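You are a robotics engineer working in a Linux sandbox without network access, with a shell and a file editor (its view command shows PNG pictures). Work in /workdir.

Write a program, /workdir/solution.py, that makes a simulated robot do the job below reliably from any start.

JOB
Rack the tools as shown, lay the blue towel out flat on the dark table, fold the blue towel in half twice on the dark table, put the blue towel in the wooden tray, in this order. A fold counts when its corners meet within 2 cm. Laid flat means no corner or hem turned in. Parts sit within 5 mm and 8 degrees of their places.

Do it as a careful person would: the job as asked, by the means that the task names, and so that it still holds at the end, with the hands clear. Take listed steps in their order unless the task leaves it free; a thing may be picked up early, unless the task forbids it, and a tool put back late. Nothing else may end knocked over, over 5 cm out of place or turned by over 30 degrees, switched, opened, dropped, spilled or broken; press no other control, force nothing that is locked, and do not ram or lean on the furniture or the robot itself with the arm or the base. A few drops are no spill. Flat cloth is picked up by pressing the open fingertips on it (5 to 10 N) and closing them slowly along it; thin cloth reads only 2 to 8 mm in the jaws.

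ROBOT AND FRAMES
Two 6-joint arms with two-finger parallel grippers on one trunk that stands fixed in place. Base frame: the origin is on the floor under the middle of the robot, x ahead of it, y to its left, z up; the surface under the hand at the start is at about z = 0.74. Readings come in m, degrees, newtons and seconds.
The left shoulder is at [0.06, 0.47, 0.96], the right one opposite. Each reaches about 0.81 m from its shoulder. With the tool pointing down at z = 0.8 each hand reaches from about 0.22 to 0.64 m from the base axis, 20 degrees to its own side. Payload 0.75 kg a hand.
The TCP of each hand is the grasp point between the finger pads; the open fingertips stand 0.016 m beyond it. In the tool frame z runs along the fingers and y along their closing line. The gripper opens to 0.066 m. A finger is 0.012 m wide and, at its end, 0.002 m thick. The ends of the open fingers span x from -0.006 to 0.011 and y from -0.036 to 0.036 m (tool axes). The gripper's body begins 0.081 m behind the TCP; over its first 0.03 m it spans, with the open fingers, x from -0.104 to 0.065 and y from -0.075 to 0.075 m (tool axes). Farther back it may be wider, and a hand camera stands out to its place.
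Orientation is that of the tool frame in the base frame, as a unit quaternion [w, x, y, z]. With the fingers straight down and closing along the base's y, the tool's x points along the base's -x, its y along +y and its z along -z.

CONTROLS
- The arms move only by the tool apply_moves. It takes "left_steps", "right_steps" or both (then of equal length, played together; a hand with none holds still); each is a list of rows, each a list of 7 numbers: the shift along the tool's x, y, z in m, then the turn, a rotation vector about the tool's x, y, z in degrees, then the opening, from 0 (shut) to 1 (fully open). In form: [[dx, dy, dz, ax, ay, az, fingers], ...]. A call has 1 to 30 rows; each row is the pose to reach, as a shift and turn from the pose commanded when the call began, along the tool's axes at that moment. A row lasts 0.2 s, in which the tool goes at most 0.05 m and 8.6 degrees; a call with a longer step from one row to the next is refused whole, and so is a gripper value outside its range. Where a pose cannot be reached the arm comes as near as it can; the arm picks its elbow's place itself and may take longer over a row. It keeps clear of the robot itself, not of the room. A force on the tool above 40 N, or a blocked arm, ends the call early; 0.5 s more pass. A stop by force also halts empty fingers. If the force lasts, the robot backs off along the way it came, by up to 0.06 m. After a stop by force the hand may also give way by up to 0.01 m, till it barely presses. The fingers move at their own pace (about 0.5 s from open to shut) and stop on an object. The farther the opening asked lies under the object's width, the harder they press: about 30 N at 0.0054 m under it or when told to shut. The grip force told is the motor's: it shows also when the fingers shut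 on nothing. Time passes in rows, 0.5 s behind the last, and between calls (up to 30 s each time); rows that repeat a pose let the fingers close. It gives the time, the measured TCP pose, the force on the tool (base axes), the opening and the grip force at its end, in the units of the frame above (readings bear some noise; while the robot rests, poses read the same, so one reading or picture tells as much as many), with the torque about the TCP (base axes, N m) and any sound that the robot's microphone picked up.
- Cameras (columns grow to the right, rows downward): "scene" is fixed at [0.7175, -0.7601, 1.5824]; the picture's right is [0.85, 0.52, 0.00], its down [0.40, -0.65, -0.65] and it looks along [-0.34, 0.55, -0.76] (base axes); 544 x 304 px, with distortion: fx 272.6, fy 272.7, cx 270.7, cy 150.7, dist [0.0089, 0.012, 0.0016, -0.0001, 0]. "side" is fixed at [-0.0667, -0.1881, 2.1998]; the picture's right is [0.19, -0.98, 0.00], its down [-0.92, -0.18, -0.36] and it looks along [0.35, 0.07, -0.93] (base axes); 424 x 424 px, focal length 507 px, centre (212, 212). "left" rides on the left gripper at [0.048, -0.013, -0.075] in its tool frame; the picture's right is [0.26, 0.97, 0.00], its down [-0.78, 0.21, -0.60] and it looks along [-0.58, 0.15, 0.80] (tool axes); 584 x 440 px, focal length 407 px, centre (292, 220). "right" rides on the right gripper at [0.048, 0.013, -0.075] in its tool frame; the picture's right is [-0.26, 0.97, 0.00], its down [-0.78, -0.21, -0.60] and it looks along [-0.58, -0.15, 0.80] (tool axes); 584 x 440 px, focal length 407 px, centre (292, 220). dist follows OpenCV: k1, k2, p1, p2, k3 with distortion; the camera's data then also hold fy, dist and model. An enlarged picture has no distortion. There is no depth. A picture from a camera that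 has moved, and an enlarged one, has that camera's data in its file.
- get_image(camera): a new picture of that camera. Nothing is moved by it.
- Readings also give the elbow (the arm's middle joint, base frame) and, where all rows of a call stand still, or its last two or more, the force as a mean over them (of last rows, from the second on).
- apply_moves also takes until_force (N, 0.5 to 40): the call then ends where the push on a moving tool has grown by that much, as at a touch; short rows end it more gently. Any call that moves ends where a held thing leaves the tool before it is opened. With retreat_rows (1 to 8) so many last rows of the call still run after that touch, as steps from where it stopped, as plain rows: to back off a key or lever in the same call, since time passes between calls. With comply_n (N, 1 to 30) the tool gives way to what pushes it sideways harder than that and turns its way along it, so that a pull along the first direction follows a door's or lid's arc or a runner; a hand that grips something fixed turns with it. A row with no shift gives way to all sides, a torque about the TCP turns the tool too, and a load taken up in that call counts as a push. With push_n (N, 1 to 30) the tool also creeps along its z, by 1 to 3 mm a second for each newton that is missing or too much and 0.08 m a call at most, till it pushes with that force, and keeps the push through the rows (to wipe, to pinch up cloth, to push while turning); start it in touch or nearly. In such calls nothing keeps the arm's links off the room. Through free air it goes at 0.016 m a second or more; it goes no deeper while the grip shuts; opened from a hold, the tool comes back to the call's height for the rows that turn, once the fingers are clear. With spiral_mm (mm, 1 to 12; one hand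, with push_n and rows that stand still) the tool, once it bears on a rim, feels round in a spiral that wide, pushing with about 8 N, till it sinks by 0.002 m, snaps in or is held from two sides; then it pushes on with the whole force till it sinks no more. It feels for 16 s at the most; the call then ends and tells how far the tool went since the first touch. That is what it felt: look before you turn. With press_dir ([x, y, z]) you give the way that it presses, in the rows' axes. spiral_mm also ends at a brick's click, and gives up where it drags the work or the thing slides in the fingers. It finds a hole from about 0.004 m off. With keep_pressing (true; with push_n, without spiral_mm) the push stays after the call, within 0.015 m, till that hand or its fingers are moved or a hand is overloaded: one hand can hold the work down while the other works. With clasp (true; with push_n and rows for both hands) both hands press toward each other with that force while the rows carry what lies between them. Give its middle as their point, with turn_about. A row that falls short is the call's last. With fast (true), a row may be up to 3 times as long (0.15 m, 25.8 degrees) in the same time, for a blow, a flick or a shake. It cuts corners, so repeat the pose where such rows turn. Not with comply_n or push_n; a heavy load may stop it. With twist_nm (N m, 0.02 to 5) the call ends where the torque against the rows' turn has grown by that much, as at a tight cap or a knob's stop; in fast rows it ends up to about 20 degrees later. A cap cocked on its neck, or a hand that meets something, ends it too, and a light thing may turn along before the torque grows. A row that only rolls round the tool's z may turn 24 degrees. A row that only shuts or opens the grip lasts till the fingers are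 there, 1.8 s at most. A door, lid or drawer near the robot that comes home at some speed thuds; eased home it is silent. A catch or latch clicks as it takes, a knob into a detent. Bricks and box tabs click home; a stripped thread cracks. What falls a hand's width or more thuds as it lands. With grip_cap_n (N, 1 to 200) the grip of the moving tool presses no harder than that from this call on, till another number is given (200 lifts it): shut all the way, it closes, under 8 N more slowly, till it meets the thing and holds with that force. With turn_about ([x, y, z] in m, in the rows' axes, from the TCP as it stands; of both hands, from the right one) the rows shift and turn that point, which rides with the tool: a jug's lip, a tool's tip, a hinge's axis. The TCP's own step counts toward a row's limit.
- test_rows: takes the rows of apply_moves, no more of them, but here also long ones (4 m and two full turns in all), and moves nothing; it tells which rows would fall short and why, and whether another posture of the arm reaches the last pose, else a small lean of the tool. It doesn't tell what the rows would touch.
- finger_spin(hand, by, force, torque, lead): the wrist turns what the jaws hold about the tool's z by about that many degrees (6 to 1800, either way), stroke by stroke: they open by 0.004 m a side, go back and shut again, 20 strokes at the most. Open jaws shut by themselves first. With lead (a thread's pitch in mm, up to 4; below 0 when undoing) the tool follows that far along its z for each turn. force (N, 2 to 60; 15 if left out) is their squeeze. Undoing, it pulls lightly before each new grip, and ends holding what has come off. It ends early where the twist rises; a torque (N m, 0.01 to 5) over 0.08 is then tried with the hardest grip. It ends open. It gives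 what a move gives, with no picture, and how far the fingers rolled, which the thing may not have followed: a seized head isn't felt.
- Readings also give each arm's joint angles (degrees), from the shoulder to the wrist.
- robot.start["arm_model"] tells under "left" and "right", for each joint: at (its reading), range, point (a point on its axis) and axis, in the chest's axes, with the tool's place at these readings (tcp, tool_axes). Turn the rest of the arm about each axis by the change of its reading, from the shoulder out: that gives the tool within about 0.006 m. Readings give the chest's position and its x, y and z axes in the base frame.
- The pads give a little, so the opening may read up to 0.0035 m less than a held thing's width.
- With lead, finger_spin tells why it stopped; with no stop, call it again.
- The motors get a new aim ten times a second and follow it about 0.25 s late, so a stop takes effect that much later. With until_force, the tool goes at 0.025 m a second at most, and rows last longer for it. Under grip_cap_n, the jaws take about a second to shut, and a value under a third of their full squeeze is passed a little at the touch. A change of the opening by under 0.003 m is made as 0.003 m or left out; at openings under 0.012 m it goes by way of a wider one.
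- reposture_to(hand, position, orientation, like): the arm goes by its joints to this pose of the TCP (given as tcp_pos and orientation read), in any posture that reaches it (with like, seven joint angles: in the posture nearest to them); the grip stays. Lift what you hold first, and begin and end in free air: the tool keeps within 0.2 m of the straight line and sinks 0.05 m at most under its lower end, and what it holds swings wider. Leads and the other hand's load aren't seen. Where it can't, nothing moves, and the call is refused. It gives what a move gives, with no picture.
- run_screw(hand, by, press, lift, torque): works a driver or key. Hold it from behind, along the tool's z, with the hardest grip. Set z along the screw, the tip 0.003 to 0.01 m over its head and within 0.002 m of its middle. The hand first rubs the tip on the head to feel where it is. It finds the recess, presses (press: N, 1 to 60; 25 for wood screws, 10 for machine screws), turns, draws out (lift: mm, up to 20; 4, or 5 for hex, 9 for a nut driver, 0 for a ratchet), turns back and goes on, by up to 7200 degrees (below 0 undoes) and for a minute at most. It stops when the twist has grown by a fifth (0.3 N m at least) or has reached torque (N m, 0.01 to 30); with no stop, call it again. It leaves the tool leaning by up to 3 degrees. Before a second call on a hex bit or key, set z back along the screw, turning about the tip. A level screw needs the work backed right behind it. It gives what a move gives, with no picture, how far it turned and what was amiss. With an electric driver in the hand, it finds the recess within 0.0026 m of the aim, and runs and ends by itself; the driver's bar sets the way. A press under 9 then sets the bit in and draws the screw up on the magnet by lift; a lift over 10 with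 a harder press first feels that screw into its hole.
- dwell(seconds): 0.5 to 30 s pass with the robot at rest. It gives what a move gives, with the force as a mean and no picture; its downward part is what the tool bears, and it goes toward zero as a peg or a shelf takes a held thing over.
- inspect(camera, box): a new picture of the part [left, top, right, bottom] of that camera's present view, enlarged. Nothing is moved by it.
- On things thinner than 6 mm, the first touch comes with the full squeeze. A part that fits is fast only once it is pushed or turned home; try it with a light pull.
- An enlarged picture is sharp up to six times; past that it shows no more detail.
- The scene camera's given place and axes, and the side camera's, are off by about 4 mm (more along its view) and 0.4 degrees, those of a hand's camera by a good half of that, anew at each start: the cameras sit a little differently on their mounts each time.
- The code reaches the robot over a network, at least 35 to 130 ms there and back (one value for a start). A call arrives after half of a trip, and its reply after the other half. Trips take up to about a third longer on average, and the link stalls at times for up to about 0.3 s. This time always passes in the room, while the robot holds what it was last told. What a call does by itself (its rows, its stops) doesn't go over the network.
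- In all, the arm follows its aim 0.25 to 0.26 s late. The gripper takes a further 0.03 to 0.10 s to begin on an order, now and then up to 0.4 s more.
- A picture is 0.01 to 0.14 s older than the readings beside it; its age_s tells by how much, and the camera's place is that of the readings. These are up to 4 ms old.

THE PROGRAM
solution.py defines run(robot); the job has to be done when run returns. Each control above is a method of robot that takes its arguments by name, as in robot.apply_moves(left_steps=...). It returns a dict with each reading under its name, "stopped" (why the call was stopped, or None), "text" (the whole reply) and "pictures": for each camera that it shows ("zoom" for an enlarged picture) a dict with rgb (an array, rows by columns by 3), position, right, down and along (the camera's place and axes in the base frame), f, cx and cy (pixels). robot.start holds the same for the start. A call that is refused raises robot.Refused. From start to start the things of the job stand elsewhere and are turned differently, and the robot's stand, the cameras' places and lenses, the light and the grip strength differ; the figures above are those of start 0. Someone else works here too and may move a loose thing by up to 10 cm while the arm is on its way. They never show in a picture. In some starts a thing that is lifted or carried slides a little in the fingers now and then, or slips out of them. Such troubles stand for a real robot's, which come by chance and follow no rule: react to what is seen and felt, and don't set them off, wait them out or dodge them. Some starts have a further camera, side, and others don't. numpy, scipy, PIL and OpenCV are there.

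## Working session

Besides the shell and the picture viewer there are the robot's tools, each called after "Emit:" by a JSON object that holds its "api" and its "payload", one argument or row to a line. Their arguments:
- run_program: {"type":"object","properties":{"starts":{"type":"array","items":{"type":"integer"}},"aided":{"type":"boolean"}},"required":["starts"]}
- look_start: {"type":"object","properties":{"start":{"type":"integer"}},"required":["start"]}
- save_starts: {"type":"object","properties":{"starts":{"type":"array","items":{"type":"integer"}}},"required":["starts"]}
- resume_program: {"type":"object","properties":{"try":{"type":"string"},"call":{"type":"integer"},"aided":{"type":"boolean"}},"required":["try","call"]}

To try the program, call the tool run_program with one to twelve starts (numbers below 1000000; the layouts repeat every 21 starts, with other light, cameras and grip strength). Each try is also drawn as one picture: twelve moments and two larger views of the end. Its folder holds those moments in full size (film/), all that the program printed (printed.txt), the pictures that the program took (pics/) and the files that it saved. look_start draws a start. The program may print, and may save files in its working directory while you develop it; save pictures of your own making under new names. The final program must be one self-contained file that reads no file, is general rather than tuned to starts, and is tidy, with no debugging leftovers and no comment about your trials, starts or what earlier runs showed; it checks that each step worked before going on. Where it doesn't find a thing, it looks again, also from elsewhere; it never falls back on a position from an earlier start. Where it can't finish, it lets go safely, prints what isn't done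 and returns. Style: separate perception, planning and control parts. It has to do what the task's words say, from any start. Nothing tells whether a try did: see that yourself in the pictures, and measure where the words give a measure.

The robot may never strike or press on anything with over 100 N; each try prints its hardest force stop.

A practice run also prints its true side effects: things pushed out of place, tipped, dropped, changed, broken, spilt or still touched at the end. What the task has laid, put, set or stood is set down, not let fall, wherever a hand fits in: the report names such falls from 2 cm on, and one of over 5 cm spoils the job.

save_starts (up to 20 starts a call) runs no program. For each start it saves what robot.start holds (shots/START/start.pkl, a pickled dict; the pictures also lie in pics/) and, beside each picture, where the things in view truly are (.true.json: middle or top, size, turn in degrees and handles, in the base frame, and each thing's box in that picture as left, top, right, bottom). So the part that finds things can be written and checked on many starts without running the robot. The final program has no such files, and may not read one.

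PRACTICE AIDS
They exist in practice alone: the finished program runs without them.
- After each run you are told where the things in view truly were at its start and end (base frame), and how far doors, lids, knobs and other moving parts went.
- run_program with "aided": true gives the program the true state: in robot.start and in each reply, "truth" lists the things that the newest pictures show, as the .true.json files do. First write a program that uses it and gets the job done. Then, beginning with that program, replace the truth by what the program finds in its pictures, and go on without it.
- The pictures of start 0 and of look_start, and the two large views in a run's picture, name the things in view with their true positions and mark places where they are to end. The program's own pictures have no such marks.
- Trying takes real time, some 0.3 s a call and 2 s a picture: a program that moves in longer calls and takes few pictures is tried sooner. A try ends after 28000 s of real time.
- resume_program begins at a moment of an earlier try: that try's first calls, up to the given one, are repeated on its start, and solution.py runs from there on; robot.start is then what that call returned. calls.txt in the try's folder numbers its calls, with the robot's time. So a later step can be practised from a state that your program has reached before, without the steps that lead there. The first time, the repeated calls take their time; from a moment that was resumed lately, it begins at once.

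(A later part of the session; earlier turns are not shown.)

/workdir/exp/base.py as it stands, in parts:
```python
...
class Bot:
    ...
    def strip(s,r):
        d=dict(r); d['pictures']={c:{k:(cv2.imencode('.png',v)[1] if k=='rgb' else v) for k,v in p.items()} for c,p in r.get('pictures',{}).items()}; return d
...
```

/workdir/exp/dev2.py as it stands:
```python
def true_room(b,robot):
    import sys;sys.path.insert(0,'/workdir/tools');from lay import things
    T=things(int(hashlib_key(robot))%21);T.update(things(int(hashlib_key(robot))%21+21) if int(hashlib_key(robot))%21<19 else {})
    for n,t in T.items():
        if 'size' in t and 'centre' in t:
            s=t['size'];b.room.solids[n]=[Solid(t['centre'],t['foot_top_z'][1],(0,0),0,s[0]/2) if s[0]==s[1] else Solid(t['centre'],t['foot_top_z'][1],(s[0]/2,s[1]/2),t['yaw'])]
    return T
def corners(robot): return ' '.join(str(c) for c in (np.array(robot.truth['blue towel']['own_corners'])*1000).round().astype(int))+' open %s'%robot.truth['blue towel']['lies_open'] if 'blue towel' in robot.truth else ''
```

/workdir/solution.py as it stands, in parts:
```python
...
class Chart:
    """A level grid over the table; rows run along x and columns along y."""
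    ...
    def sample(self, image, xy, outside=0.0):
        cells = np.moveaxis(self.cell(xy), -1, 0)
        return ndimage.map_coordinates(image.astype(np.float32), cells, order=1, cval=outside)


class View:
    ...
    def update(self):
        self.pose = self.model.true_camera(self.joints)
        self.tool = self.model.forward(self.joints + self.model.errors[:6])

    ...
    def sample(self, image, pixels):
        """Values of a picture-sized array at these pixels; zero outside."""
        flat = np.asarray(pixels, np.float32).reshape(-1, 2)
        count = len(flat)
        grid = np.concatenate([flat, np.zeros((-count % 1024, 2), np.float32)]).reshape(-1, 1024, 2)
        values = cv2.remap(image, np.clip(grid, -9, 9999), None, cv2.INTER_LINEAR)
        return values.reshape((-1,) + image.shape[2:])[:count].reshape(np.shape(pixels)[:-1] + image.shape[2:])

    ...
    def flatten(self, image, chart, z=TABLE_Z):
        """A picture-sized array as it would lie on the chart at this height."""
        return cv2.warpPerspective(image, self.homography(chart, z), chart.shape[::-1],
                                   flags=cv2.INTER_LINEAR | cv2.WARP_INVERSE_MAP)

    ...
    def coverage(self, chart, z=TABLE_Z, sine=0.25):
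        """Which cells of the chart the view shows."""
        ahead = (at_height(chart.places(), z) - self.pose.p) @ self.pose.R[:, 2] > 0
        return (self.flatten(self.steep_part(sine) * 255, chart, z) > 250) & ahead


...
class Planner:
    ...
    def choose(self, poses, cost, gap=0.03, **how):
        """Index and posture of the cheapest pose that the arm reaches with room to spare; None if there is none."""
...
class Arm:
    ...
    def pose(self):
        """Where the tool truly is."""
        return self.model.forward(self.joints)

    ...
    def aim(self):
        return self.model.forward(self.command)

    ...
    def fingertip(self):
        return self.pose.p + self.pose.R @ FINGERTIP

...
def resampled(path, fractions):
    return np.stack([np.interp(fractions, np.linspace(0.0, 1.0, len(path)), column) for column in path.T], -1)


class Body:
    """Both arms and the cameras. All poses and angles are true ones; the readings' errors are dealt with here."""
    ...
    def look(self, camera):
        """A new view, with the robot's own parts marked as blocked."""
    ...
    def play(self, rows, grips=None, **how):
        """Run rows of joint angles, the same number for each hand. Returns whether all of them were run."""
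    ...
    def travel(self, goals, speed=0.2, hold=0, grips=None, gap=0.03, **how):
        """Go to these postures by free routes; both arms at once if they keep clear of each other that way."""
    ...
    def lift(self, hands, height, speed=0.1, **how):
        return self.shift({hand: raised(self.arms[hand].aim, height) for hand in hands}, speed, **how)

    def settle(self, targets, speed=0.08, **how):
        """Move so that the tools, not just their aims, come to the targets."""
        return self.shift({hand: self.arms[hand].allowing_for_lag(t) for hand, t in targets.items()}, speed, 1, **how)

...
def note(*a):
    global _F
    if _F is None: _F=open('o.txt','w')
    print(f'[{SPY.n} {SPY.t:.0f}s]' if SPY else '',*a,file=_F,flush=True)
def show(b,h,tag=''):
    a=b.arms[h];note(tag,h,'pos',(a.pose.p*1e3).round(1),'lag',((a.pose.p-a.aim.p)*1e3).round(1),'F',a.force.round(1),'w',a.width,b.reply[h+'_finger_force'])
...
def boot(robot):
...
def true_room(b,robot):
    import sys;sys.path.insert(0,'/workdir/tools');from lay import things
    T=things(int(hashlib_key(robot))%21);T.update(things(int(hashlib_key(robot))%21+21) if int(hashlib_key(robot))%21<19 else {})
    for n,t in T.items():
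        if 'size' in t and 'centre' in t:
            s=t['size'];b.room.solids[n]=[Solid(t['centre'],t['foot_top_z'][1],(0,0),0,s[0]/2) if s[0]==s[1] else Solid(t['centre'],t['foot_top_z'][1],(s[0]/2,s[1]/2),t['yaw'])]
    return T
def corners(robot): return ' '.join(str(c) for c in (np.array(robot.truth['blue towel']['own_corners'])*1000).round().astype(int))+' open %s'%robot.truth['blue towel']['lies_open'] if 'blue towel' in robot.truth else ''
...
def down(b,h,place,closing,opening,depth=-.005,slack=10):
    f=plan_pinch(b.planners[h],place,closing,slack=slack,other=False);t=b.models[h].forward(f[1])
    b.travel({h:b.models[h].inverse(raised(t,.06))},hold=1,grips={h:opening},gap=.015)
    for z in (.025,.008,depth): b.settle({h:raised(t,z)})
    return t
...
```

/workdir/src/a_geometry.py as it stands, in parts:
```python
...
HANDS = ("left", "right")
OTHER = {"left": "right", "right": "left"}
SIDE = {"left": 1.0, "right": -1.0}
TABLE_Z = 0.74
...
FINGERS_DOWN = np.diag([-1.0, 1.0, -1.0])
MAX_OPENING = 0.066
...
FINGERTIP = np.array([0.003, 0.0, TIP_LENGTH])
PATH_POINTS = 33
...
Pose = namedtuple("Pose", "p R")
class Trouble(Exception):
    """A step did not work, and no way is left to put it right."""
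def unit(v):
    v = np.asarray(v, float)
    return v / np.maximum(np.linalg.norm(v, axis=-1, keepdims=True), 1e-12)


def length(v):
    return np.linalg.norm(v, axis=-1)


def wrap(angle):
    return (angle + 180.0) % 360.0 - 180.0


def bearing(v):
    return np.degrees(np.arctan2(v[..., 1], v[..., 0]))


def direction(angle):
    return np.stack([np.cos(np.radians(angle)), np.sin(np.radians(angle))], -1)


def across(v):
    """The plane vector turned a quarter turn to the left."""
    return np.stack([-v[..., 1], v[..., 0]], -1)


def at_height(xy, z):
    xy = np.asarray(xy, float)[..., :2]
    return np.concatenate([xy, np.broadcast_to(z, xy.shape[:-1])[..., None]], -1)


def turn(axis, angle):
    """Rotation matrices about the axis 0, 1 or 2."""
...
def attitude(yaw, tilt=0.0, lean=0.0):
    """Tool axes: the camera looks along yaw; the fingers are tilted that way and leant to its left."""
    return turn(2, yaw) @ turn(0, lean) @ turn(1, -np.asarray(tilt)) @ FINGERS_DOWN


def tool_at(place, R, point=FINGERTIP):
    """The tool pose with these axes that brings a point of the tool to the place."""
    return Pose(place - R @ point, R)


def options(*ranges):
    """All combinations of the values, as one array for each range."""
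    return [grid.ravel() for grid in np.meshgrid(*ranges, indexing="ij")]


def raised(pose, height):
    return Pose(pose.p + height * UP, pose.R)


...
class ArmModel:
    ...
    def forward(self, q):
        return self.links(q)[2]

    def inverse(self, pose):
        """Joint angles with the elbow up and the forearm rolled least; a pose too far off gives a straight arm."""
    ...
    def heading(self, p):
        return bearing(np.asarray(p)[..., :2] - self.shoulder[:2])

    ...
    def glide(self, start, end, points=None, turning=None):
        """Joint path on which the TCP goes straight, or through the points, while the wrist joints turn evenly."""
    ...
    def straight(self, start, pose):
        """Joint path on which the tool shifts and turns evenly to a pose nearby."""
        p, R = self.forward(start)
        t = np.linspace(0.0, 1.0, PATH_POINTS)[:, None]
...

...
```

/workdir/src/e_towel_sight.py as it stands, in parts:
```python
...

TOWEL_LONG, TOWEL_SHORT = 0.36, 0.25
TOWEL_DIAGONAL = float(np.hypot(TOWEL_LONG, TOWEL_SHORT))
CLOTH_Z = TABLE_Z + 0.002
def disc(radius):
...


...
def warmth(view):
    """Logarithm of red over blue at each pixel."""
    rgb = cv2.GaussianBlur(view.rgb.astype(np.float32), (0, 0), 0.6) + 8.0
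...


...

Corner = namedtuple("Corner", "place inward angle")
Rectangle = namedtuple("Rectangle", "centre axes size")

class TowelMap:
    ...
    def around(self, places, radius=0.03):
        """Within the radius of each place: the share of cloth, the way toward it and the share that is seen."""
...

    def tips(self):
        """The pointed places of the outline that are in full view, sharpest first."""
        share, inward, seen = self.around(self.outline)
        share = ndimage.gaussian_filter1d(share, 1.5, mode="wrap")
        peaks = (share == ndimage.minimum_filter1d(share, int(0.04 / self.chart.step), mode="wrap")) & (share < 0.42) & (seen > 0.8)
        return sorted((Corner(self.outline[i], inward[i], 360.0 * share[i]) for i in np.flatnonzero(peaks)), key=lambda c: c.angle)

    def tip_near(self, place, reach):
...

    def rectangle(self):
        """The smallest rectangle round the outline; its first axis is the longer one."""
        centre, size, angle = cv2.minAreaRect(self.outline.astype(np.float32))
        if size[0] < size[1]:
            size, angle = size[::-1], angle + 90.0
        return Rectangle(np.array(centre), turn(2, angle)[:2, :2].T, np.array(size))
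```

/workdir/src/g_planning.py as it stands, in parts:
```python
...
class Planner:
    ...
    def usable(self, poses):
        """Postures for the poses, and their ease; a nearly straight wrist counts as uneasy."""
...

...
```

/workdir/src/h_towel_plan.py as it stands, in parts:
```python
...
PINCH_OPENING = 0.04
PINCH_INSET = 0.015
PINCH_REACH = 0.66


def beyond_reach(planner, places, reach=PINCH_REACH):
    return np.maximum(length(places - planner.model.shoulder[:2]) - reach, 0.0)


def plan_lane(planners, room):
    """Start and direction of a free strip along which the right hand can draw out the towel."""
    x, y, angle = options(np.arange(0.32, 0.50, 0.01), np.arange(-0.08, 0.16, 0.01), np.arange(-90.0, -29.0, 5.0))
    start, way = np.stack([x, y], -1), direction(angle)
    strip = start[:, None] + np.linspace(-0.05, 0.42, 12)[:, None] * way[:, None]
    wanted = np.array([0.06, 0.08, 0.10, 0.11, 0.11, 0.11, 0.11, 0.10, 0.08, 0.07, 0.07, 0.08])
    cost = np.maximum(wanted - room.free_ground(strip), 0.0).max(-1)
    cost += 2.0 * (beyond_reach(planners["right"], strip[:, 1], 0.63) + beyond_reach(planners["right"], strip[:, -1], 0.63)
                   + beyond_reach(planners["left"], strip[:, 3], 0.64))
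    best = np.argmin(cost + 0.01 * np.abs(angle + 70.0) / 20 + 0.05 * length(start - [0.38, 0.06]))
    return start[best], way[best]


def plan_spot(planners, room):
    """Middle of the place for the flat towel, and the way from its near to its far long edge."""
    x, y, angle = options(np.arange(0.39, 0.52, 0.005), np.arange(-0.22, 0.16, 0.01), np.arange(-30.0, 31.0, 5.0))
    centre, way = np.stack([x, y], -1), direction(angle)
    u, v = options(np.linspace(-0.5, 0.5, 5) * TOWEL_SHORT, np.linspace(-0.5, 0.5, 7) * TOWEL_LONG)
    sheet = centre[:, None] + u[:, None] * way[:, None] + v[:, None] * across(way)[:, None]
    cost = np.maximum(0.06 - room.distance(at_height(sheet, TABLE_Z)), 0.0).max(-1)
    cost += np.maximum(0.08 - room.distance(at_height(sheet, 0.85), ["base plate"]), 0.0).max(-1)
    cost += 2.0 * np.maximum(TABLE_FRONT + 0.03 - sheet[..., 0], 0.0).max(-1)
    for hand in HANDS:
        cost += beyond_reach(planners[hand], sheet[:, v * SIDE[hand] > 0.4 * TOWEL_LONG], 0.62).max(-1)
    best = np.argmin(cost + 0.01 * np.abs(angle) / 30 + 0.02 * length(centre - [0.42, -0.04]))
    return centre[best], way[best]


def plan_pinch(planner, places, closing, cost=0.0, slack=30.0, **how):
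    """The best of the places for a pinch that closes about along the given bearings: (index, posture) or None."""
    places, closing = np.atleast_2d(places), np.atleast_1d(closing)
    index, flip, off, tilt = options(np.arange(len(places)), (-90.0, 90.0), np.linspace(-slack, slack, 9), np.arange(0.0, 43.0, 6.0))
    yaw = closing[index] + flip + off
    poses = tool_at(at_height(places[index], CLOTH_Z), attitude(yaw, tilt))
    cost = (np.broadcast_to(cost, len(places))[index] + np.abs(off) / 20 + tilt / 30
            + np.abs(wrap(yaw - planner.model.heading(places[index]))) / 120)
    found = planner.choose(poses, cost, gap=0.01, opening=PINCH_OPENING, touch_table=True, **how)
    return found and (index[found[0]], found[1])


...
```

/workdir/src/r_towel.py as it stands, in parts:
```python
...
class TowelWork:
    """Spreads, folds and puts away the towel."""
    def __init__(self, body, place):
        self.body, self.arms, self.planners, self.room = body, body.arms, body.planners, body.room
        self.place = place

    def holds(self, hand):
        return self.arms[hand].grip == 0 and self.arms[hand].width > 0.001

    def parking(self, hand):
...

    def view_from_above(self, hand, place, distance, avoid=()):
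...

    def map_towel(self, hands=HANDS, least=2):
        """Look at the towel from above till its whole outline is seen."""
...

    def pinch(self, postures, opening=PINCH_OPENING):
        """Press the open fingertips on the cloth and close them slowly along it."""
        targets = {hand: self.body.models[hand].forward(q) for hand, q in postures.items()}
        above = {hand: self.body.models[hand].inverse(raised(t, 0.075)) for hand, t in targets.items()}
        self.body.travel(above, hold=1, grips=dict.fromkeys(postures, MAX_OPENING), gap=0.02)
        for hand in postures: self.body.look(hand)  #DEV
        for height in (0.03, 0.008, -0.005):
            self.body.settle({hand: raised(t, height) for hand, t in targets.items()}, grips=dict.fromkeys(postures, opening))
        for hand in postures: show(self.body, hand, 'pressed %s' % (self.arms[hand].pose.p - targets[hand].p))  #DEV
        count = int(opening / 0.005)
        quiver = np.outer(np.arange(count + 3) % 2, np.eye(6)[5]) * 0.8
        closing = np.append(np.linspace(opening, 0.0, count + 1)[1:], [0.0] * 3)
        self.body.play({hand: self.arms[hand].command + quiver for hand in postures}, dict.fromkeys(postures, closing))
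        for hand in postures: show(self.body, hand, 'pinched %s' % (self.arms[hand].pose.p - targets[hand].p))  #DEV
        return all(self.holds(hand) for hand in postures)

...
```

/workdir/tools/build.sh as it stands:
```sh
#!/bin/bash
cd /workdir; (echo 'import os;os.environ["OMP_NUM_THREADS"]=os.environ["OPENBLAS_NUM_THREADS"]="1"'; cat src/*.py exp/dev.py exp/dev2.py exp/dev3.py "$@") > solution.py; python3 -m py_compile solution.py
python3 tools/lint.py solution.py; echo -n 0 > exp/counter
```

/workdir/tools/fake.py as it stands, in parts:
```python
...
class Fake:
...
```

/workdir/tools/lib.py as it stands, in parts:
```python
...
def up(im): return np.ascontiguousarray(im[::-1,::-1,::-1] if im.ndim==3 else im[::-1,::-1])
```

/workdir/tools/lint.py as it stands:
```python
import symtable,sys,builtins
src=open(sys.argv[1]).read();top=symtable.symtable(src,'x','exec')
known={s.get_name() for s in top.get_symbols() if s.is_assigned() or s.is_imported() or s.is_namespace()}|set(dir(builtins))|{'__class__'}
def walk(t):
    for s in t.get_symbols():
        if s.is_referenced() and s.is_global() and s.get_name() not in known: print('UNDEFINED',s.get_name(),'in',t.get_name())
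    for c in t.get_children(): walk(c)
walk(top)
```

View /workdir/view/a.png

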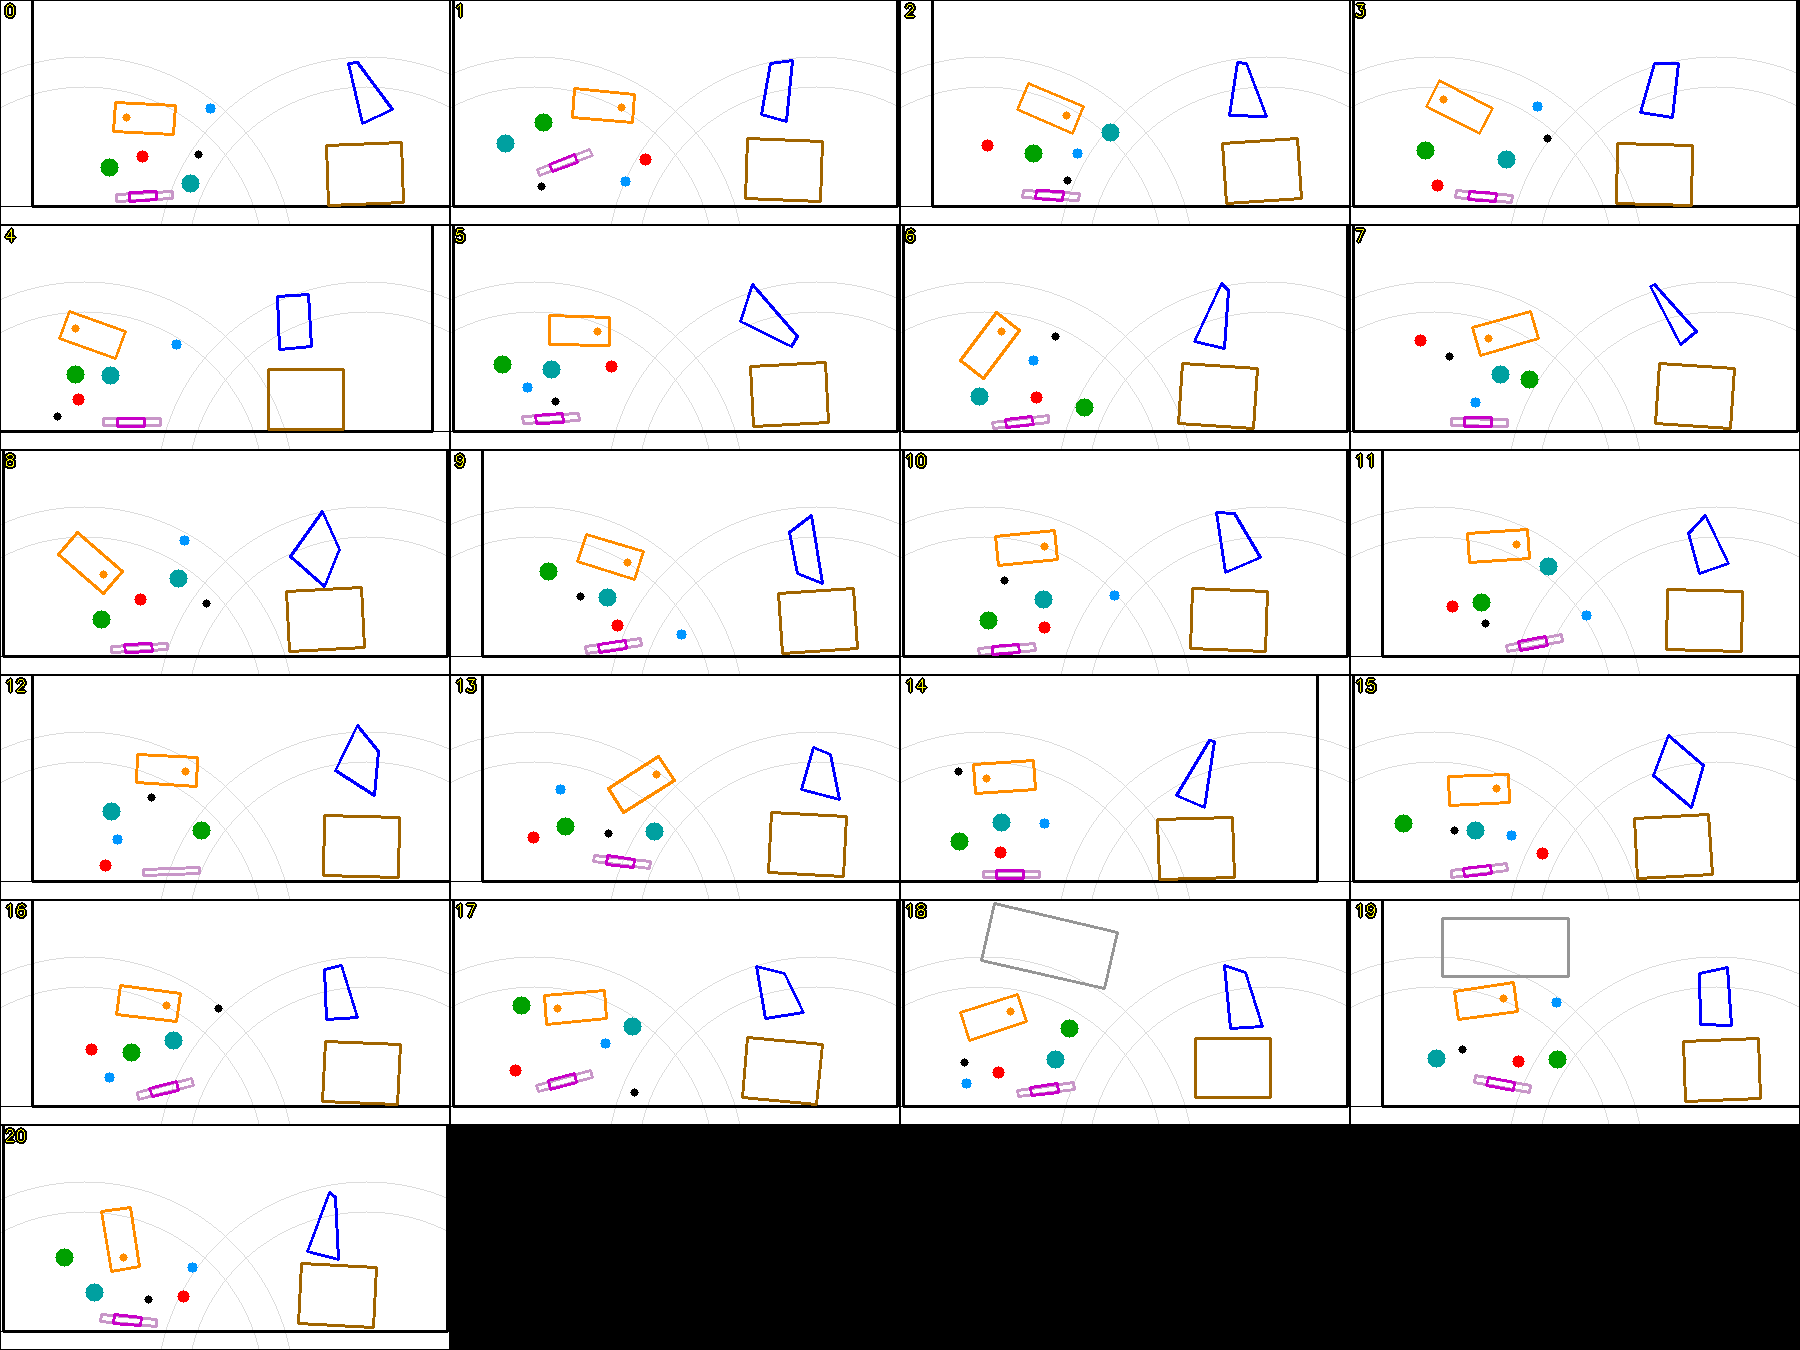

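```bash
cd /workdir; python3 - <<'EOF'
import re
s=open('src/a_geometry.py').read()
s=s.replace('''def tool_at(place''','''def tipped(yaw, toward, angle):
    """Tool axes: first fingers down at this yaw, then tipped by the angle so that they point toward a bearing."""
    return turn(2, toward) @ turn(1, -np.asarray(angle)) @ turn(2, yaw - toward) @ FINGERS_DOWN


def yaw_of(R):
    """The yaw that the tool would have if it were tipped back to fingers down."""
    return bearing(np.array([R[1, 1] - R[0, 0], -R[1, 0] - R[0, 1]]))


def tool_at(place''')
open('src/a_geometry.py','w').write(s)

s=open('src/e_towel_sight.py').read()
s=s.replace("TOWEL_LONG, TOWEL_SHORT = 0.36, 0.25","TOWEL_LONG, TOWEL_SHORT = 0.36, 0.26")
s=s.replace('''Corner = namedtuple("Corner", "place inward angle")
''','''Tip = namedtuple("Tip", "place inward angle")
Corner = namedtuple("Corner", "place inward long_edge flaw")
''').replace("sorted((Corner(self","sorted((Tip(self")
s=s.replace('''    def rectangle(self):''','''    def stripes_near(self, place):
        """The direction of the stripes on the cloth round this place."""
        chart = Chart.around(place, 0.045, 0.001)
        inside = cv2.erode((self.chart.sample(self.mask, chart.places()) > 0.9).astype(np.uint8), disc(3))
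        total = 0j
        for view in self.views:
            shade = cv2.GaussianBlur(view.flatten(warmth(view), chart, CLOTH_Z), (0, 0), 1.0)
            slope = np.gradient(shade, axis=0) + 1j * np.gradient(shade, axis=1)
            total += (slope ** 2)[(inside & cv2.erode(view.coverage(chart).astype(np.uint8), disc(3))) > 0].sum()
        return across(direction(np.degrees(np.angle(total)) / 2))

    def corner(self, tip):
        """The tip as a corner of the towel. Its flaw is under 1 if it looks like a true one that lies flat."""
        first = np.argmin(length(self.outline - tip.place))
        middles, edges, crooked = [], [], []
        for step in (1, -1):
            run = self.outline[(first + step * np.arange(45)) % len(self.outline)]
            run = run[np.abs(length(run - tip.place) - 0.029) < 0.021]
            if len(run) < 5:
                return Corner(tip.place, tip.inward, across(tip.inward), np.inf)
            middles.append(run.mean(0))
            edge = np.linalg.svd(run - middles[-1])[2][0]
            edges.append(edge * np.sign(edge @ (middles[-1] - tip.place)))
            crooked.append(np.std(run @ across(edge)))
        normals = across(np.array(edges))
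        meeting = np.linalg.lstsq(normals, (normals * middles).sum(1), rcond=None)[0]
        stripes = self.stripes_near(tip.place + 0.035 * tip.inward)
        skew = np.abs(normals @ stripes)
        flaws = (abs(edges[0] @ edges[1]) / 0.3, skew.min() / 0.25, length(meeting - tip.place) / 0.008, max(crooked) / 0.0018)
        note('   flaws', np.round(flaws, 2))  #DEV
        return Corner(meeting if flaws[2] < 1 else tip.place, unit(edges[0] + edges[1]), edges[np.argmin(skew)], max(flaws))

    def gaps(self, places):
        """How far these places are from the outline."""
        return length(np.asarray(places)[..., None, :] - self.outline).min(-1)

    def misfit(self, size):
        """How far the outline is from being a rectangle of this size, the longer side first."""
        box = self.rectangle()
        t = np.linspace(-0.5, 0.5, 21)
        rim = np.concatenate([np.stack(pair, -1) for end in (-0.5, 0.5) for pair in ((t, 0 * t + end), (0 * t + end, t))])
        return max(np.abs(box.size - size).max(), self.gaps(box.centre + (rim * box.size) @ box.axes).max())

    def rectangle(self):''')
open('src/e_towel_sight.py','w').write(s)

s=open('src/h_towel_plan.py').read()
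s=s.replace('''PINCH_INSET = 0.015
''','''GRIP_DEPTH = 0.05  # from a corner's tip to the inner finger
''').replace('''PINCH_REACH = 0.66
''','''PINCH_REACH = 0.66

# A posture on the cloth, and how far the hand goes along as the fingers close.
Pinch = namedtuple("Pinch", "posture follow")
''')
s=s.replace("options(np.linspace(-0.5, 0.5, 5) * TOWEL_SHORT,","options(np.linspace(-0.5, 0.75, 6) * TOWEL_SHORT,").replace("sheet[:, v * SIDE[hand] > 0.4 * TOWEL_LONG], 0.62)","sheet[:, (v * SIDE[hand] > 0.4 * TOWEL_LONG) & (u < 0.6 * TOWEL_SHORT)], 0.62)")
s=s[:s.index('def plan_pinch')]+'''def plan_pinch(planner, places, inward, cost=0.0, slack=25.0, centred=False, later_turn=0.0, z=CLOTH_Z, **how):
    """The best of the places for a pinch that closes about along the inward way: (index, Pinch) or None.

    The inner finger stays at the place while the other comes to it; if centred, both meet there.
    """
    places, inward = np.atleast_2d(places), np.atleast_2d(inward)
    index, flip, off, tilt = options(np.arange(len(places)), (-90.0, 90.0), np.linspace(-slack, slack, 11), np.arange(0.0, 43.0, 6.0))
    closing = bearing(inward)[index] + off
    follow = direction(closing) * (0.0 if centred else PINCH_OPENING / 2)
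    poses = tool_at(at_height(places[index] - follow, z), attitude(closing + flip, tilt))
    roll = wrap(closing + flip - planner.model.heading(places[index]))
    cost = (np.broadcast_to(cost, len(places))[index] + np.abs(off) / 20 + tilt / 30 + np.abs(roll) / 200
            + np.maximum(np.maximum(np.abs(roll), np.abs(roll + later_turn)) - 110.0, 0.0) / 20)
    found = planner.choose(poses, cost, gap=0.006, opening=PINCH_OPENING, touch_table=True, **how)
    return found and (index[found[0]], Pinch(found[1], follow[found[0]]))


def plan_hold(planner, place, yaw, slack=20.0, upright=False):
    """A posture with the fingertips at the place and about this yaw; if upright, both are at the same height."""
    off, aside, angle = options(np.linspace(-slack, slack, 5), (-40.0, -20.0, 0.0, 20.0, 40.0), np.arange(0.0, 100.0, 6.0))
    toward = yaw + off + 180.0 * (aside > 0) if upright else planner.model.heading(place) + aside
    poses = tool_at(place, tipped(yaw + off, toward, angle))
    found = planner.choose(poses, np.abs(off) / 15 + np.abs(aside) / 60 + angle / 25, gap=0.005, touch_table=True, other=False)
    if found is not None:
        return found[1]
    if upright or slack < 60.0:
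        return plan_hold(planner, place, yaw, slack if upright else 60.0)
    raise Trouble("the %s arm cannot hold the towel there" % planner.arm.hand)


'''
open('src/h_towel_plan.py','w').write(s)

s=open('src/r_towel.py').read()
s=s[:s.index('    def pinch(self')].replace('''        self.place = place
''','''        self.place = place
        self.follow = {}
''')+'''    def work_fingers(self, hands, opening):
        """Open or shut the fingers slowly; each hand goes along so that its inner finger stays where it is."""
        count = int(np.ceil(max(abs(self.arms[hand].grip - opening) for hand in hands) / 0.005))
        t = np.append(np.arange(1, count + 1) / count, [1.0] * 3)
        quiver = np.outer(np.arange(len(t)) % 2, np.eye(6)[5]) * 0.8
        rows, grips = {}, {}
        for hand in hands:
            arm = self.arms[hand]
            shift = self.follow[hand] * (arm.grip - opening) / PINCH_OPENING * unit(arm.aim.R[:2, 1])
            rows[hand] = resampled(arm.model.straight(arm.command, Pose(arm.aim.p + at_height(shift, 0.0), arm.aim.R)), t) + quiver
            grips[hand] = arm.grip + t * (opening - arm.grip)
        self.body.play(rows, grips)

    def pinch(self, pinches):
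        """Press the open fingertips on the cloth and close them slowly along it."""
        targets = {hand: self.body.models[hand].forward(pinch.posture) for hand, pinch in pinches.items()}
        above = {hand: self.body.models[hand].inverse(raised(t, 0.075)) for hand, t in targets.items()}
        self.body.travel(above, hold=1, grips=dict.fromkeys(pinches, MAX_OPENING), gap=0.02)
        for hand in pinches: self.body.look(hand)  #DEV
        for height in (0.03, 0.008, -0.005):
            self.body.settle({hand: raised(t, height) for hand, t in targets.items()}, grips=dict.fromkeys(pinches, PINCH_OPENING))
        for hand in pinches: show(self.body, hand, 'pressed %s' % (self.arms[hand].pose.p - targets[hand].p))  #DEV
        self.follow.update({hand: pinch.follow @ unit(targets[hand].R[:2, 1]) for hand, pinch in pinches.items()})
        self.work_fingers(pinches, 0.0)
        for hand in pinches: show(self.body, hand, 'pinched')  #DEV
        return all(self.holds(hand) for hand in pinches)

    def pinch_at(self, places, **how):
        """Pinch with each hand at its (place, inward way). Returns whether all of them hold the cloth."""
        found = {hand: plan_pinch(self.planners[hand], *place, other=None if self.holds(OTHER[hand]) else False, **how)
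                 for hand, place in places.items()}
        return None not in found.values() and self.pinch({hand: plan[1] for hand, plan in found.items()})

    def pinch_corners(self, corners, **how):
        return self.pinch_at({hand: (c.place + GRIP_DEPTH * c.inward, c.inward) for hand, c in corners.items()}, **how)

    def lower(self, hands, height, shift=np.zeros(2), floor=CLOTH_Z):
        """Bring the fingertips down to this height over the floor."""
        self.body.settle({hand: tool_at(at_height(self.arms[hand].fingertip[:2] + shift, floor + height), self.arms[hand].pose.R) for hand in hands})

    def let_go(self, hands, smooth=True, floor=CLOTH_Z):
        """Open the fingers and draw them up. Opened while they press, they pull their pleat smooth again."""
        if smooth:
            self.lower(hands, -0.004, floor=floor)
        self.work_fingers(hands, PINCH_OPENING + 0.002 if smooth else 0.025)
        self.body.lift(hands, 0.10)

    def yaws(self, turned=0.0):
        return {hand: yaw_of(arm.aim.R) + turned for hand, arm in self.arms.items()}

    def pick_heap(self, towel):
        """Pinch an outer tip of the heap with the right hand."""
        rim = towel.outline[::6]
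        share, inward, _ = towel.around(rim)
        found = plan_pinch(self.planners["right"], rim + 0.04 * inward, inward, 12.0 * share, other=False)
        if found is None:
            raise Trouble("the towel is out of reach")
        self.body.travel({"left": self.parking("left")})
        return self.pinch({"right": found[1]})

    def hang_and_draw(self, start, way):
        """Let the towel hang from the right hand, then draw it out on the table so that its lowest tip trails."""
        planner, arm = self.planners["right"], self.arms["right"]
        shoulder, here = arm.model.shoulder[:2], arm.fingertip[:2]
        drawn_in = shoulder + unit(here - shoulder) * min(length(here - shoulder), 0.58)
        yaw = bearing(way) + 90.0 * np.sign(self.follow["right"])
        stations = ((drawn_in, 1.20, 0.18), (start - 0.06 * way, 1.19, 0.15), (start + 0.02 * way, 1.10, 0.12), (start + 0.38 * way, 0.775, 0.12))
        for n, (place, z, speed) in enumerate(stations):
            self.body.glide({"right": plan_hold(planner, at_height(place, z), yaw if n else yaw_of(arm.aim.R), 40.0, n == 3)}, speed, hold=2 * (n == 1))
        self.lower(["right"], 0.004, 0.02 * way)

    def trailing_corner(self, start, way):
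        """The far end of the towel that the right hand has drawn out, as the left hand's camera shows it."""
        views, target = [], start + 0.04 * way
        for _ in range(3):
            views.append(self.view_from_above("left", target, 0.30, [v.pose.p for v in views]))
            if views[-1] is None:
                return None
            towel = TowelMap(views)
            if not towel.found:
                target = target + 0.08 * way
                continue
            target = towel.outline[np.argmax(length(towel.outline - self.arms["right"].fingertip[:2]))]
            tip = towel.tip_near(target, 0.02)
            if tip is not None:
                return towel.corner(tip)
        return None

    def carry(self, middle, z, apart, yaws, speed=0.15, hold=0, upright=False):
        """Bring the hands either side of the middle, so far apart from right to left; their distance changes evenly."""
        goals = {hand: plan_hold(self.planners[hand], at_height(middle + SIDE[hand] * apart / 2, z), yaw, 10.0, upright) for hand, yaw in yaws.items()}
        if len(goals) == 1:
            return self.body.glide(goals, speed, hold)
        t = np.linspace(0.0, 1.0, PATH_POINTS)[:, None]
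        ends = [[self.body.models[hand].forward(q[hand]) for hand in HANDS] for q in ({h: arm.command for h, arm in self.arms.items()}, goals)]
        (left, right), (new_left, new_right) = [[pose.p + pose.R @ FINGERTIP for pose in poses] for poses in ends]
        centre = (1 - t) * (left + right) / 2 + t * (new_left + new_right) / 2
        span = unit((1 - t) * (left - right) + t * (new_left - new_right)) * ((1 - t) * length(left - right) + t * length(apart))
        paths = {}
        for hand, goal in goals.items():
            model, start = self.body.models[hand], self.arms[hand].command
            reach = model.forward(model.glide(start, goal)).R @ FINGERTIP
            paths[hand] = model.glide(start, goal, centre + SIDE[hand] * span / 2 - reach)
        return self.body.follow(paths, speed, hold)

    def lay(self, yaws, end, way, drop, apart=np.zeros(2), run_in=0.06, floor=CLOTH_Z):
        """Let the cloth hang by its drop, then draw it down along the way so that the hands stop about the end.

        Returns whether they still hold it.
        """
        hands = list(yaws)
        tips = np.array([self.arms[hand].fingertip[:2] for hand in sorted(hands)])
        top, start = floor + drop, end - (drop + run_in) * way
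        self.body.lift(hands, 0.04)
        self.carry(tips.mean(0), top + 0.09, unit(tips[0] - tips[-1]) * min(length(tips[0] - tips[-1]), length(apart)), {hand: self.yaws()[hand] for hand in hands})
        self.carry(start, top + 0.06, apart, yaws, hold=3)
        note('hung', corners(self.body.robot) if self.body.look('scene') else 0, [self.arms[h].fingertip for h in hands])  #DEV
        self.carry(start + 0.3 * run_in * way, top, apart, yaws, 0.10)
        self.carry(end - (drop - 0.025) * way, top - 0.03, apart, yaws, 0.10)
        self.carry(end - 0.012 * way, floor + 0.025, apart, yaws, 0.10, upright=True)
        self.lower(hands, 0.007, 0.012 * way, floor)
        note('laid', corners(self.body.robot) if self.body.look('scene') else 0, [self.arms[h].fingertip for h in hands])  #DEV
        return all(self.holds(hand) for hand in hands)

    def hold_diagonal(self, towel):
        """Draw the towel out by tip after tip till two opposite corners are held. Returns the left one, or None."""
        start, way = plan_lane(self.planners, self.room)
        note('lane', start, way)  #DEV
        if not self.pick_heap(towel):
            return None
        for _ in range(4):
            self.hang_and_draw(start, way)
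            self.place = start + 0.2 * way
            corner = self.trailing_corner(start, way) if self.holds("right") else None
            if corner is None:
                return None
            reach = length(corner.place - self.arms["right"].fingertip[:2])
            note('tip', corner, reach, corners(self.body.robot))  #DEV
            if reach > TOWEL_DIAGONAL - GRIP_DEPTH - 0.035:
                return corner if self.pinch_corners({"left": corner}, later_turn=wrap(-90.0 - bearing(corner.inward))) else None
            self.let_go(["right"], smooth=False)
            self.body.travel({"left": self.parking("left")})
            if not self.pinch_corners({"right": corner}):
                return None
        return None

    def open_out(self, towel, centre, way):
        """Lay the towel doubled along its diagonal, take the two ends of a long edge and lay it again from those."""
        corner = self.hold_diagonal(towel)
        if corner is None:
            return
        sideways = across(way)
        handed = np.sign(across(corner.inward) @ corner.long_edge)
        trailing = handed * way  # the wing with the long edge falls on this side, on top of the other
        span = min(length(self.arms["left"].fingertip - self.arms["right"].fingertip) + 0.015, TOWEL_DIAGONAL - 2 * GRIP_DEPTH)
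        yaws = self.yaws()
        edge_yaw = yaws["left"] + wrap(bearing(-sideways) - bearing(corner.inward) - handed * 45.0)
        yaws["left"] = edge_yaw + handed * 36.0
        yaws["right"] = bearing(sideways) - 90.0 * np.sign(self.follow["right"])
        end = centre - 0.09 * trailing
        if not self.lay(yaws, end, -trailing, 0.20, span * sideways):
            return
        self.let_go(["right"], smooth=False)
        held = self.arms["left"].fingertip[:2]
        expected = held - 0.24 * sideways + 0.20 * trailing
        view = self.view_from_above("right", expected, 0.30)
        wing = view and TowelMap([view])
        tip = wing and wing.found and wing.tip_near(expected, 0.08)
        note('wing', tip and wing.corner(tip), expected, corners(self.body.robot))  #DEV
        if not tip:
            return
        wing, turned = wing.corner(tip), -handed * 36.0
        if self.pinch_corners({"right": wing}, later_turn=turned):
            inset = GRIP_DEPTH * np.sqrt(0.5)
            yaws = {"left": edge_yaw, "right": self.yaws(turned)["right"]}
            self.lay_flat(yaws, centre, trailing, (TOWEL_LONG - 2 * inset) * sideways)

    def lay_flat(self, yaws, centre, way, apart):
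        drop = TOWEL_SHORT - GRIP_DEPTH * np.sqrt(0.5)
        if self.lay(yaws, centre + (drop - TOWEL_SHORT / 2) * way, way, drop, apart):
            self.let_go(HANDS)

    def lay_again(self, towel, centre, way):
        """Take the better long edge of the open towel by its ends and lay the towel down from it, the same face up."""
        box = towel.rectangle()
        along = box.axes[0] * np.sign(box.axes[0] @ across(way))
        edges = []
        for side in (1.0, -1.0):
            outward, ends, flaw = -side * across(along), {}, 0.0
            for hand in HANDS:
                ideal = box.centre + SIDE[hand] * box.size[0] / 2 * along + box.size[1] / 2 * outward
                inward = unit(-SIDE[hand] * along - outward)
                tip = towel.tip_near(ideal, 0.05)
                corner = tip and towel.corner(tip)
                if not corner or corner.flaw > 1.0:
                    ray = ideal + np.arange(0.0, 0.15, 0.002)[:, None] * inward
                    corner = Corner(ray[np.argmax(towel.chart.sample(towel.mask, ray) > 0.5)], inward, along, 1.5)
                ends[hand] = corner
                flaw += corner.flaw + length(corner.place - ideal) / 0.03
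            edges.append((flaw, side, ends))
        note('edges', edges)  #DEV
        _, side, ends = min(edges, key=lambda edge: edge[0])
        if self.pinch_corners(ends):
            span = length(self.arms["left"].fingertip - self.arms["right"].fingertip)
            span = min(span + 0.02, TOWEL_LONG - 2 * GRIP_DEPTH * np.sqrt(0.5))
            self.lay_flat(self.yaws(wrap(bearing(across(way)) - bearing(along))), centre, side * way, span * across(way))

    def drop_all(self):
        """Set down whatever the hands still hold."""
        hands = [hand for hand in HANDS if self.arms[hand].grip == 0]
        if hands:
            self.lower(hands, 0.01)
            self.let_go(hands, smooth=False)

    def spread(self):
        """Work the towel till it lies flat, and return its map."""
        centre, way = plan_spot(self.planners, self.room)
        note('spot', centre, way)  #DEV
        for _ in range(ROUNDS):
            towel = self.map_towel()
            box = towel.rectangle()
            misfit = towel.misfit((TOWEL_LONG, TOWEL_SHORT))
            note('MAP area %.3f misfit %.4f' % (towel.area / TOWEL_LONG / TOWEL_SHORT, misfit), box.size, corners(self.body.robot))  #DEV
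            if misfit < 0.012:
                return towel
            if towel.area > 0.68 * TOWEL_LONG * TOWEL_SHORT and abs(box.axes[0] @ way) < 0.6:
                self.lay_again(towel, centre, way)
            else:
                self.open_out(towel, centre, way)
            self.drop_all()
            self.place = centre
        raise Trouble("the towel does not come to lie flat")

    def fold_lengthwise(self, towel, centre, way):
        """Lift the flat towel along its middle line and lay the two halves on each other."""
        box = towel.rectangle()
        along = box.axes[0] * np.sign(box.axes[0] @ across(way))
        span = box.size[0] - 0.04
        if self.pinch_at({hand: (box.centre + SIDE[hand] * span / 2 * along, across(along)) for hand in HANDS}, slack=0.0, centred=True):
            yaws = self.yaws(wrap(bearing(across(way)) - bearing(along)))
            self.lay(yaws, centre - 0.01 * way, way, TOWEL_SHORT / 2 - PINCH_OPENING / 2, span * across(way), 0.04)
            self.let_go(HANDS, smooth=False)

    def fold_crosswise(self, towel):
        """Lift the strip by its middle and lay the two halves on each other, the fold to the right."""
        box = towel.rectangle()
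        way = -box.axes[0] * np.sign(box.axes[0][1])
        hand = "left" if box.centre[1] > 0.03 else "right"
        self.body.travel({OTHER[hand]: self.parking(OTHER[hand])})
        if self.pinch_at({hand: (box.centre, way)}, slack=0.0, centred=True):
            self.lay({hand: self.yaws()[hand]}, box.centre + 0.08 * way, way, TOWEL_LONG / 2 - PINCH_OPENING / 2, run_in=0.04)
            self.let_go([hand], smooth=False)

    def into_tray(self, towel, tray):
        """Take the folded towel by its last fold and lay it in the tray."""
        box = towel.rectangle()
        outward = -box.axes[0] * np.sign(box.axes[0][1])
        way = -tray.axes[0] * np.sign(tray.axes[0][1])
        self.body.travel({"left": self.parking("left")})
        if self.pinch_at({"right": (box.centre + (box.size[0] / 2 - 0.032) * outward, -outward)}, slack=5.0):
            drop = TOWEL_LONG / 2 - 0.032
            yaws = {"right": self.yaws(wrap(bearing(way) - bearing(outward)))["right"]}
            self.lay(yaws, tray.centre + (drop - TOWEL_LONG / 4) * way, way, drop, run_in=0.02, floor=TABLE_Z + 0.010)
            self.let_go(["right"], floor=TABLE_Z + 0.010)


'''
open('src/r_towel.py','w').write(s)
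EOF
cat > exp/cl5.py <<'EOF'
ROUNDS=4
def main(robot):
    b,_=boot(robot);T=true_room(b,robot);W=TowelWork(b,np.array(T['blue towel']['centre'][:2]))
    m=W.spread();centre,way=plan_spot(b.planners,b.room)
    def mp():
        m=W.map_towel();r=m.rectangle();note('MAP misfit %.4f'%m.misfit(r.size),r.size,corners(robot));return m
    W.fold_lengthwise(m,centre,way);m=mp()
    W.fold_crosswise(m);m=mp()
    t=T['wooden tray'];W.into_tray(m,Rectangle(np.array(t['centre'][:2]),turn(2,t['yaw'])[:2,:2].T,0));W.place=np.array(t['centre'][:2]);mp()
EOF
tools/build.sh exp/cl5.py
cat > /tmp/a.py <<'EOF'
import sys,os;sys.path.insert(0,'/workdir/tools')
from fake import *
n=int(sys.argv[1]);d=f'/tmp/smoke_start{n}';os.makedirs(d,exist_ok=True);os.chdir(d)
exec(open('/workdir/solution.py').read())
class FM(TowelMap):
    def __init__(s,c,size,ang=0):
        s.chart=Chart((0.20, -0.90), (1.0, 0.55), 0.0015);P=(s.chart.places()-c)@turn(2,ang)[:2,:2];s.mask=(np.abs(P)<np.array(size)/2).all(-1);s.seen=s.mask|True;s.views=[];s.found=True
        s.outline=s.chart.place(max(cv2.findContours(s.mask.astype(np.uint8), cv2.RETR_EXTERNAL, cv2.CHAIN_APPROX_NONE)[0], key=len)[:,0,::-1]);s.centre=np.array(c);s.area=size[0]*size[1]
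def main(robot):
    global TowelMap
    b=Body(robot);T=true_room(b,robot)
    for k in list(b.room.solids):
        if k not in('tool stand','wooden tray','spoon rest','leaflet','base plate'): del b.room.solids[k]
    b.room.solids['tool stand'][0].top=.92
    W=TowelWork(b,np.array(T['blue towel']['centre'][:2]));centre,way=plan_spot(b.planners,b.room);print(centre,way,plan_lane(b.planners,b.room))
    for hd in (1,-1):
        def tcn(start,w): return Corner(start,w,direction(bearing(w)+hd*45),0)
        W.trailing_corner=tcn
        def TM(v):
            e=b.arms['left'].fingertip[:2]-.24*across(way)+.2*hd*way;return FM(e-.07*hd*way,(.1,.1),45+bearing(way))
        TowelMap=TM
        W.open_out(FM(T['blue towel']['centre'][:2],(.15,.12)),centre,way);W.drop_all();print('open',robot.r.t)
    m=FM(centre,(.26,.36),bearing(way));W.lay_again(m,centre,way);print(robot.r.t,m.misfit((.36,.26)))
    W.fold_lengthwise(m,centre,way);W.fold_crosswise(FM(centre-.065*way,(.13,.36),bearing(way)))
    t=T['wooden tray'];W.into_tray(FM(centre-.065*way,(.13,.18),bearing(way)),Rectangle(np.array(t['centre'][:2]),turn(2,t['yaw'])[:2,:2].T,0));print(robot.r.t)
run(Fake(n))
EOF
for n in 5 14 13; do python3 /tmp/a.py $n 2>&1 | tail -12; done
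```

```text
[ 0.44 -0.02] [ 0.9962 -0.0872] (array([0.39, 0.06]), array([ 0.5  , -0.866]))
open 87.50000000000003
open 176.80000000000004
204.90000000000003 0.0017371677341565224
286.59999999999997
wall 2 cpu 2
[0.45 0.08] [ 0.9848 -0.1736] (array([0.42, 0.04]), array([ 0.5736, -0.8192]))
UNEASY left -18.0 [50.1472 79.4664 11.2315  0.     89.3022 85.9472]
UNEASY left -18.0 [50.1868 79.4607 11.2315  0.     89.3079 85.1868]
UNEASY left -18.0 [50.1868 75.6808 11.2315  0.     93.0877 85.1868]
open 86.50000000000003
UNEASY left -17.999997585163463 [50.1671 79.4635 11.2315  0.     89.305  85.1671]
UNEASY left -17.999997585163463 [50.1868 79.4607 11.2315  0.     89.3079 85.1868]
UNEASY left -17.999997585163463 [50.1868 75.6808 11.2315  0.     93.0877 85.1868]
open 176.60000000000002
204.70000000000002 0.0015184688367787628
291.0
wall 2 cpu 2
[ 0.445 -0.09 ] [0.9962 0.0872] (array([0.4 , 0.04]), array([ 0.4226, -0.9063]))
UNEASY left -3.063450534079351 [52.4865 70.0635 30.2211  0.     79.7154 78.2865]
UNEASY left -3.063450534079351 [52.4865 70.0635 30.2211  0.     79.7154 77.4865]
open 88.50000000000003
UNEASY left -3.063450534079408 [52.4865 70.0635 30.2211  0.     79.7154 78.2865]
UNEASY left -3.0634505340793794 [52.4865 70.0635 30.2211  0.     79.7154 77.4865]
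open 180.20000000000002
212.9 0.001531730401904938
294.59999999999997
wall 2 cpu 2
```

```bash
cd /workdir; python3 - <<'EOF'
s=open('src/h_towel_plan.py').read()
s=s.replace('''    found = planner.choose(poses, cost, gap=0.006''','''    cost += 10.0 * (planner.usable(Pose(poses.p + at_height(follow, 0.0), poses.R))[1] < 0)
    found = planner.choose(poses, cost, gap=0.006''')
s=s.replace('beyond_reach(planners["left"], strip[:, 3], 0.64)','beyond_reach(planners["left"], strip[:, 3], 0.59)').replace("np.arange(-0.08, 0.16, 0.01), np.arange(-90.0","np.arange(-0.08, 0.20, 0.01), np.arange(-90.0")
open('src/h_towel_plan.py','w').write(s)
EOF
tools/build.sh exp/cl5.py; for n in 5 14 13 4; do python3 /tmp/a.py $n 2>&1 | tail -12; done
```

```text
[ 0.44 -0.02] [ 0.9962 -0.0872] (array([0.38, 0.07]), array([ 0.5  , -0.866]))
open 87.50000000000003
open 176.60000000000002
204.70000000000002 0.0017371677341565224
286.4
wall 2 cpu 2
[0.45 0.08] [ 0.9848 -0.1736] (array([0.33, 0.1 ]), array([ 0.7071, -0.7071]))
open 87.30000000000003
open 177.60000000000002
205.70000000000002 0.0015184688367787628
292.0
wall 2 cpu 2
[ 0.445 -0.09 ] [0.9962 0.0872] (array([0.34, 0.04]), array([ 0.5736, -0.8192]))
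open 88.90000000000003
open 180.8
213.5 0.001531730401904938
295.19999999999993
wall 2 cpu 2
[0.47 0.09] [ 0.9848 -0.1736] (array([0.33, 0.09]), array([ 0.7071, -0.7071]))
open 88.10000000000002
open 177.20000000000005
208.30000000000004 0.0015048525529960844
292.40000000000003
wall 2 cpu 2
```

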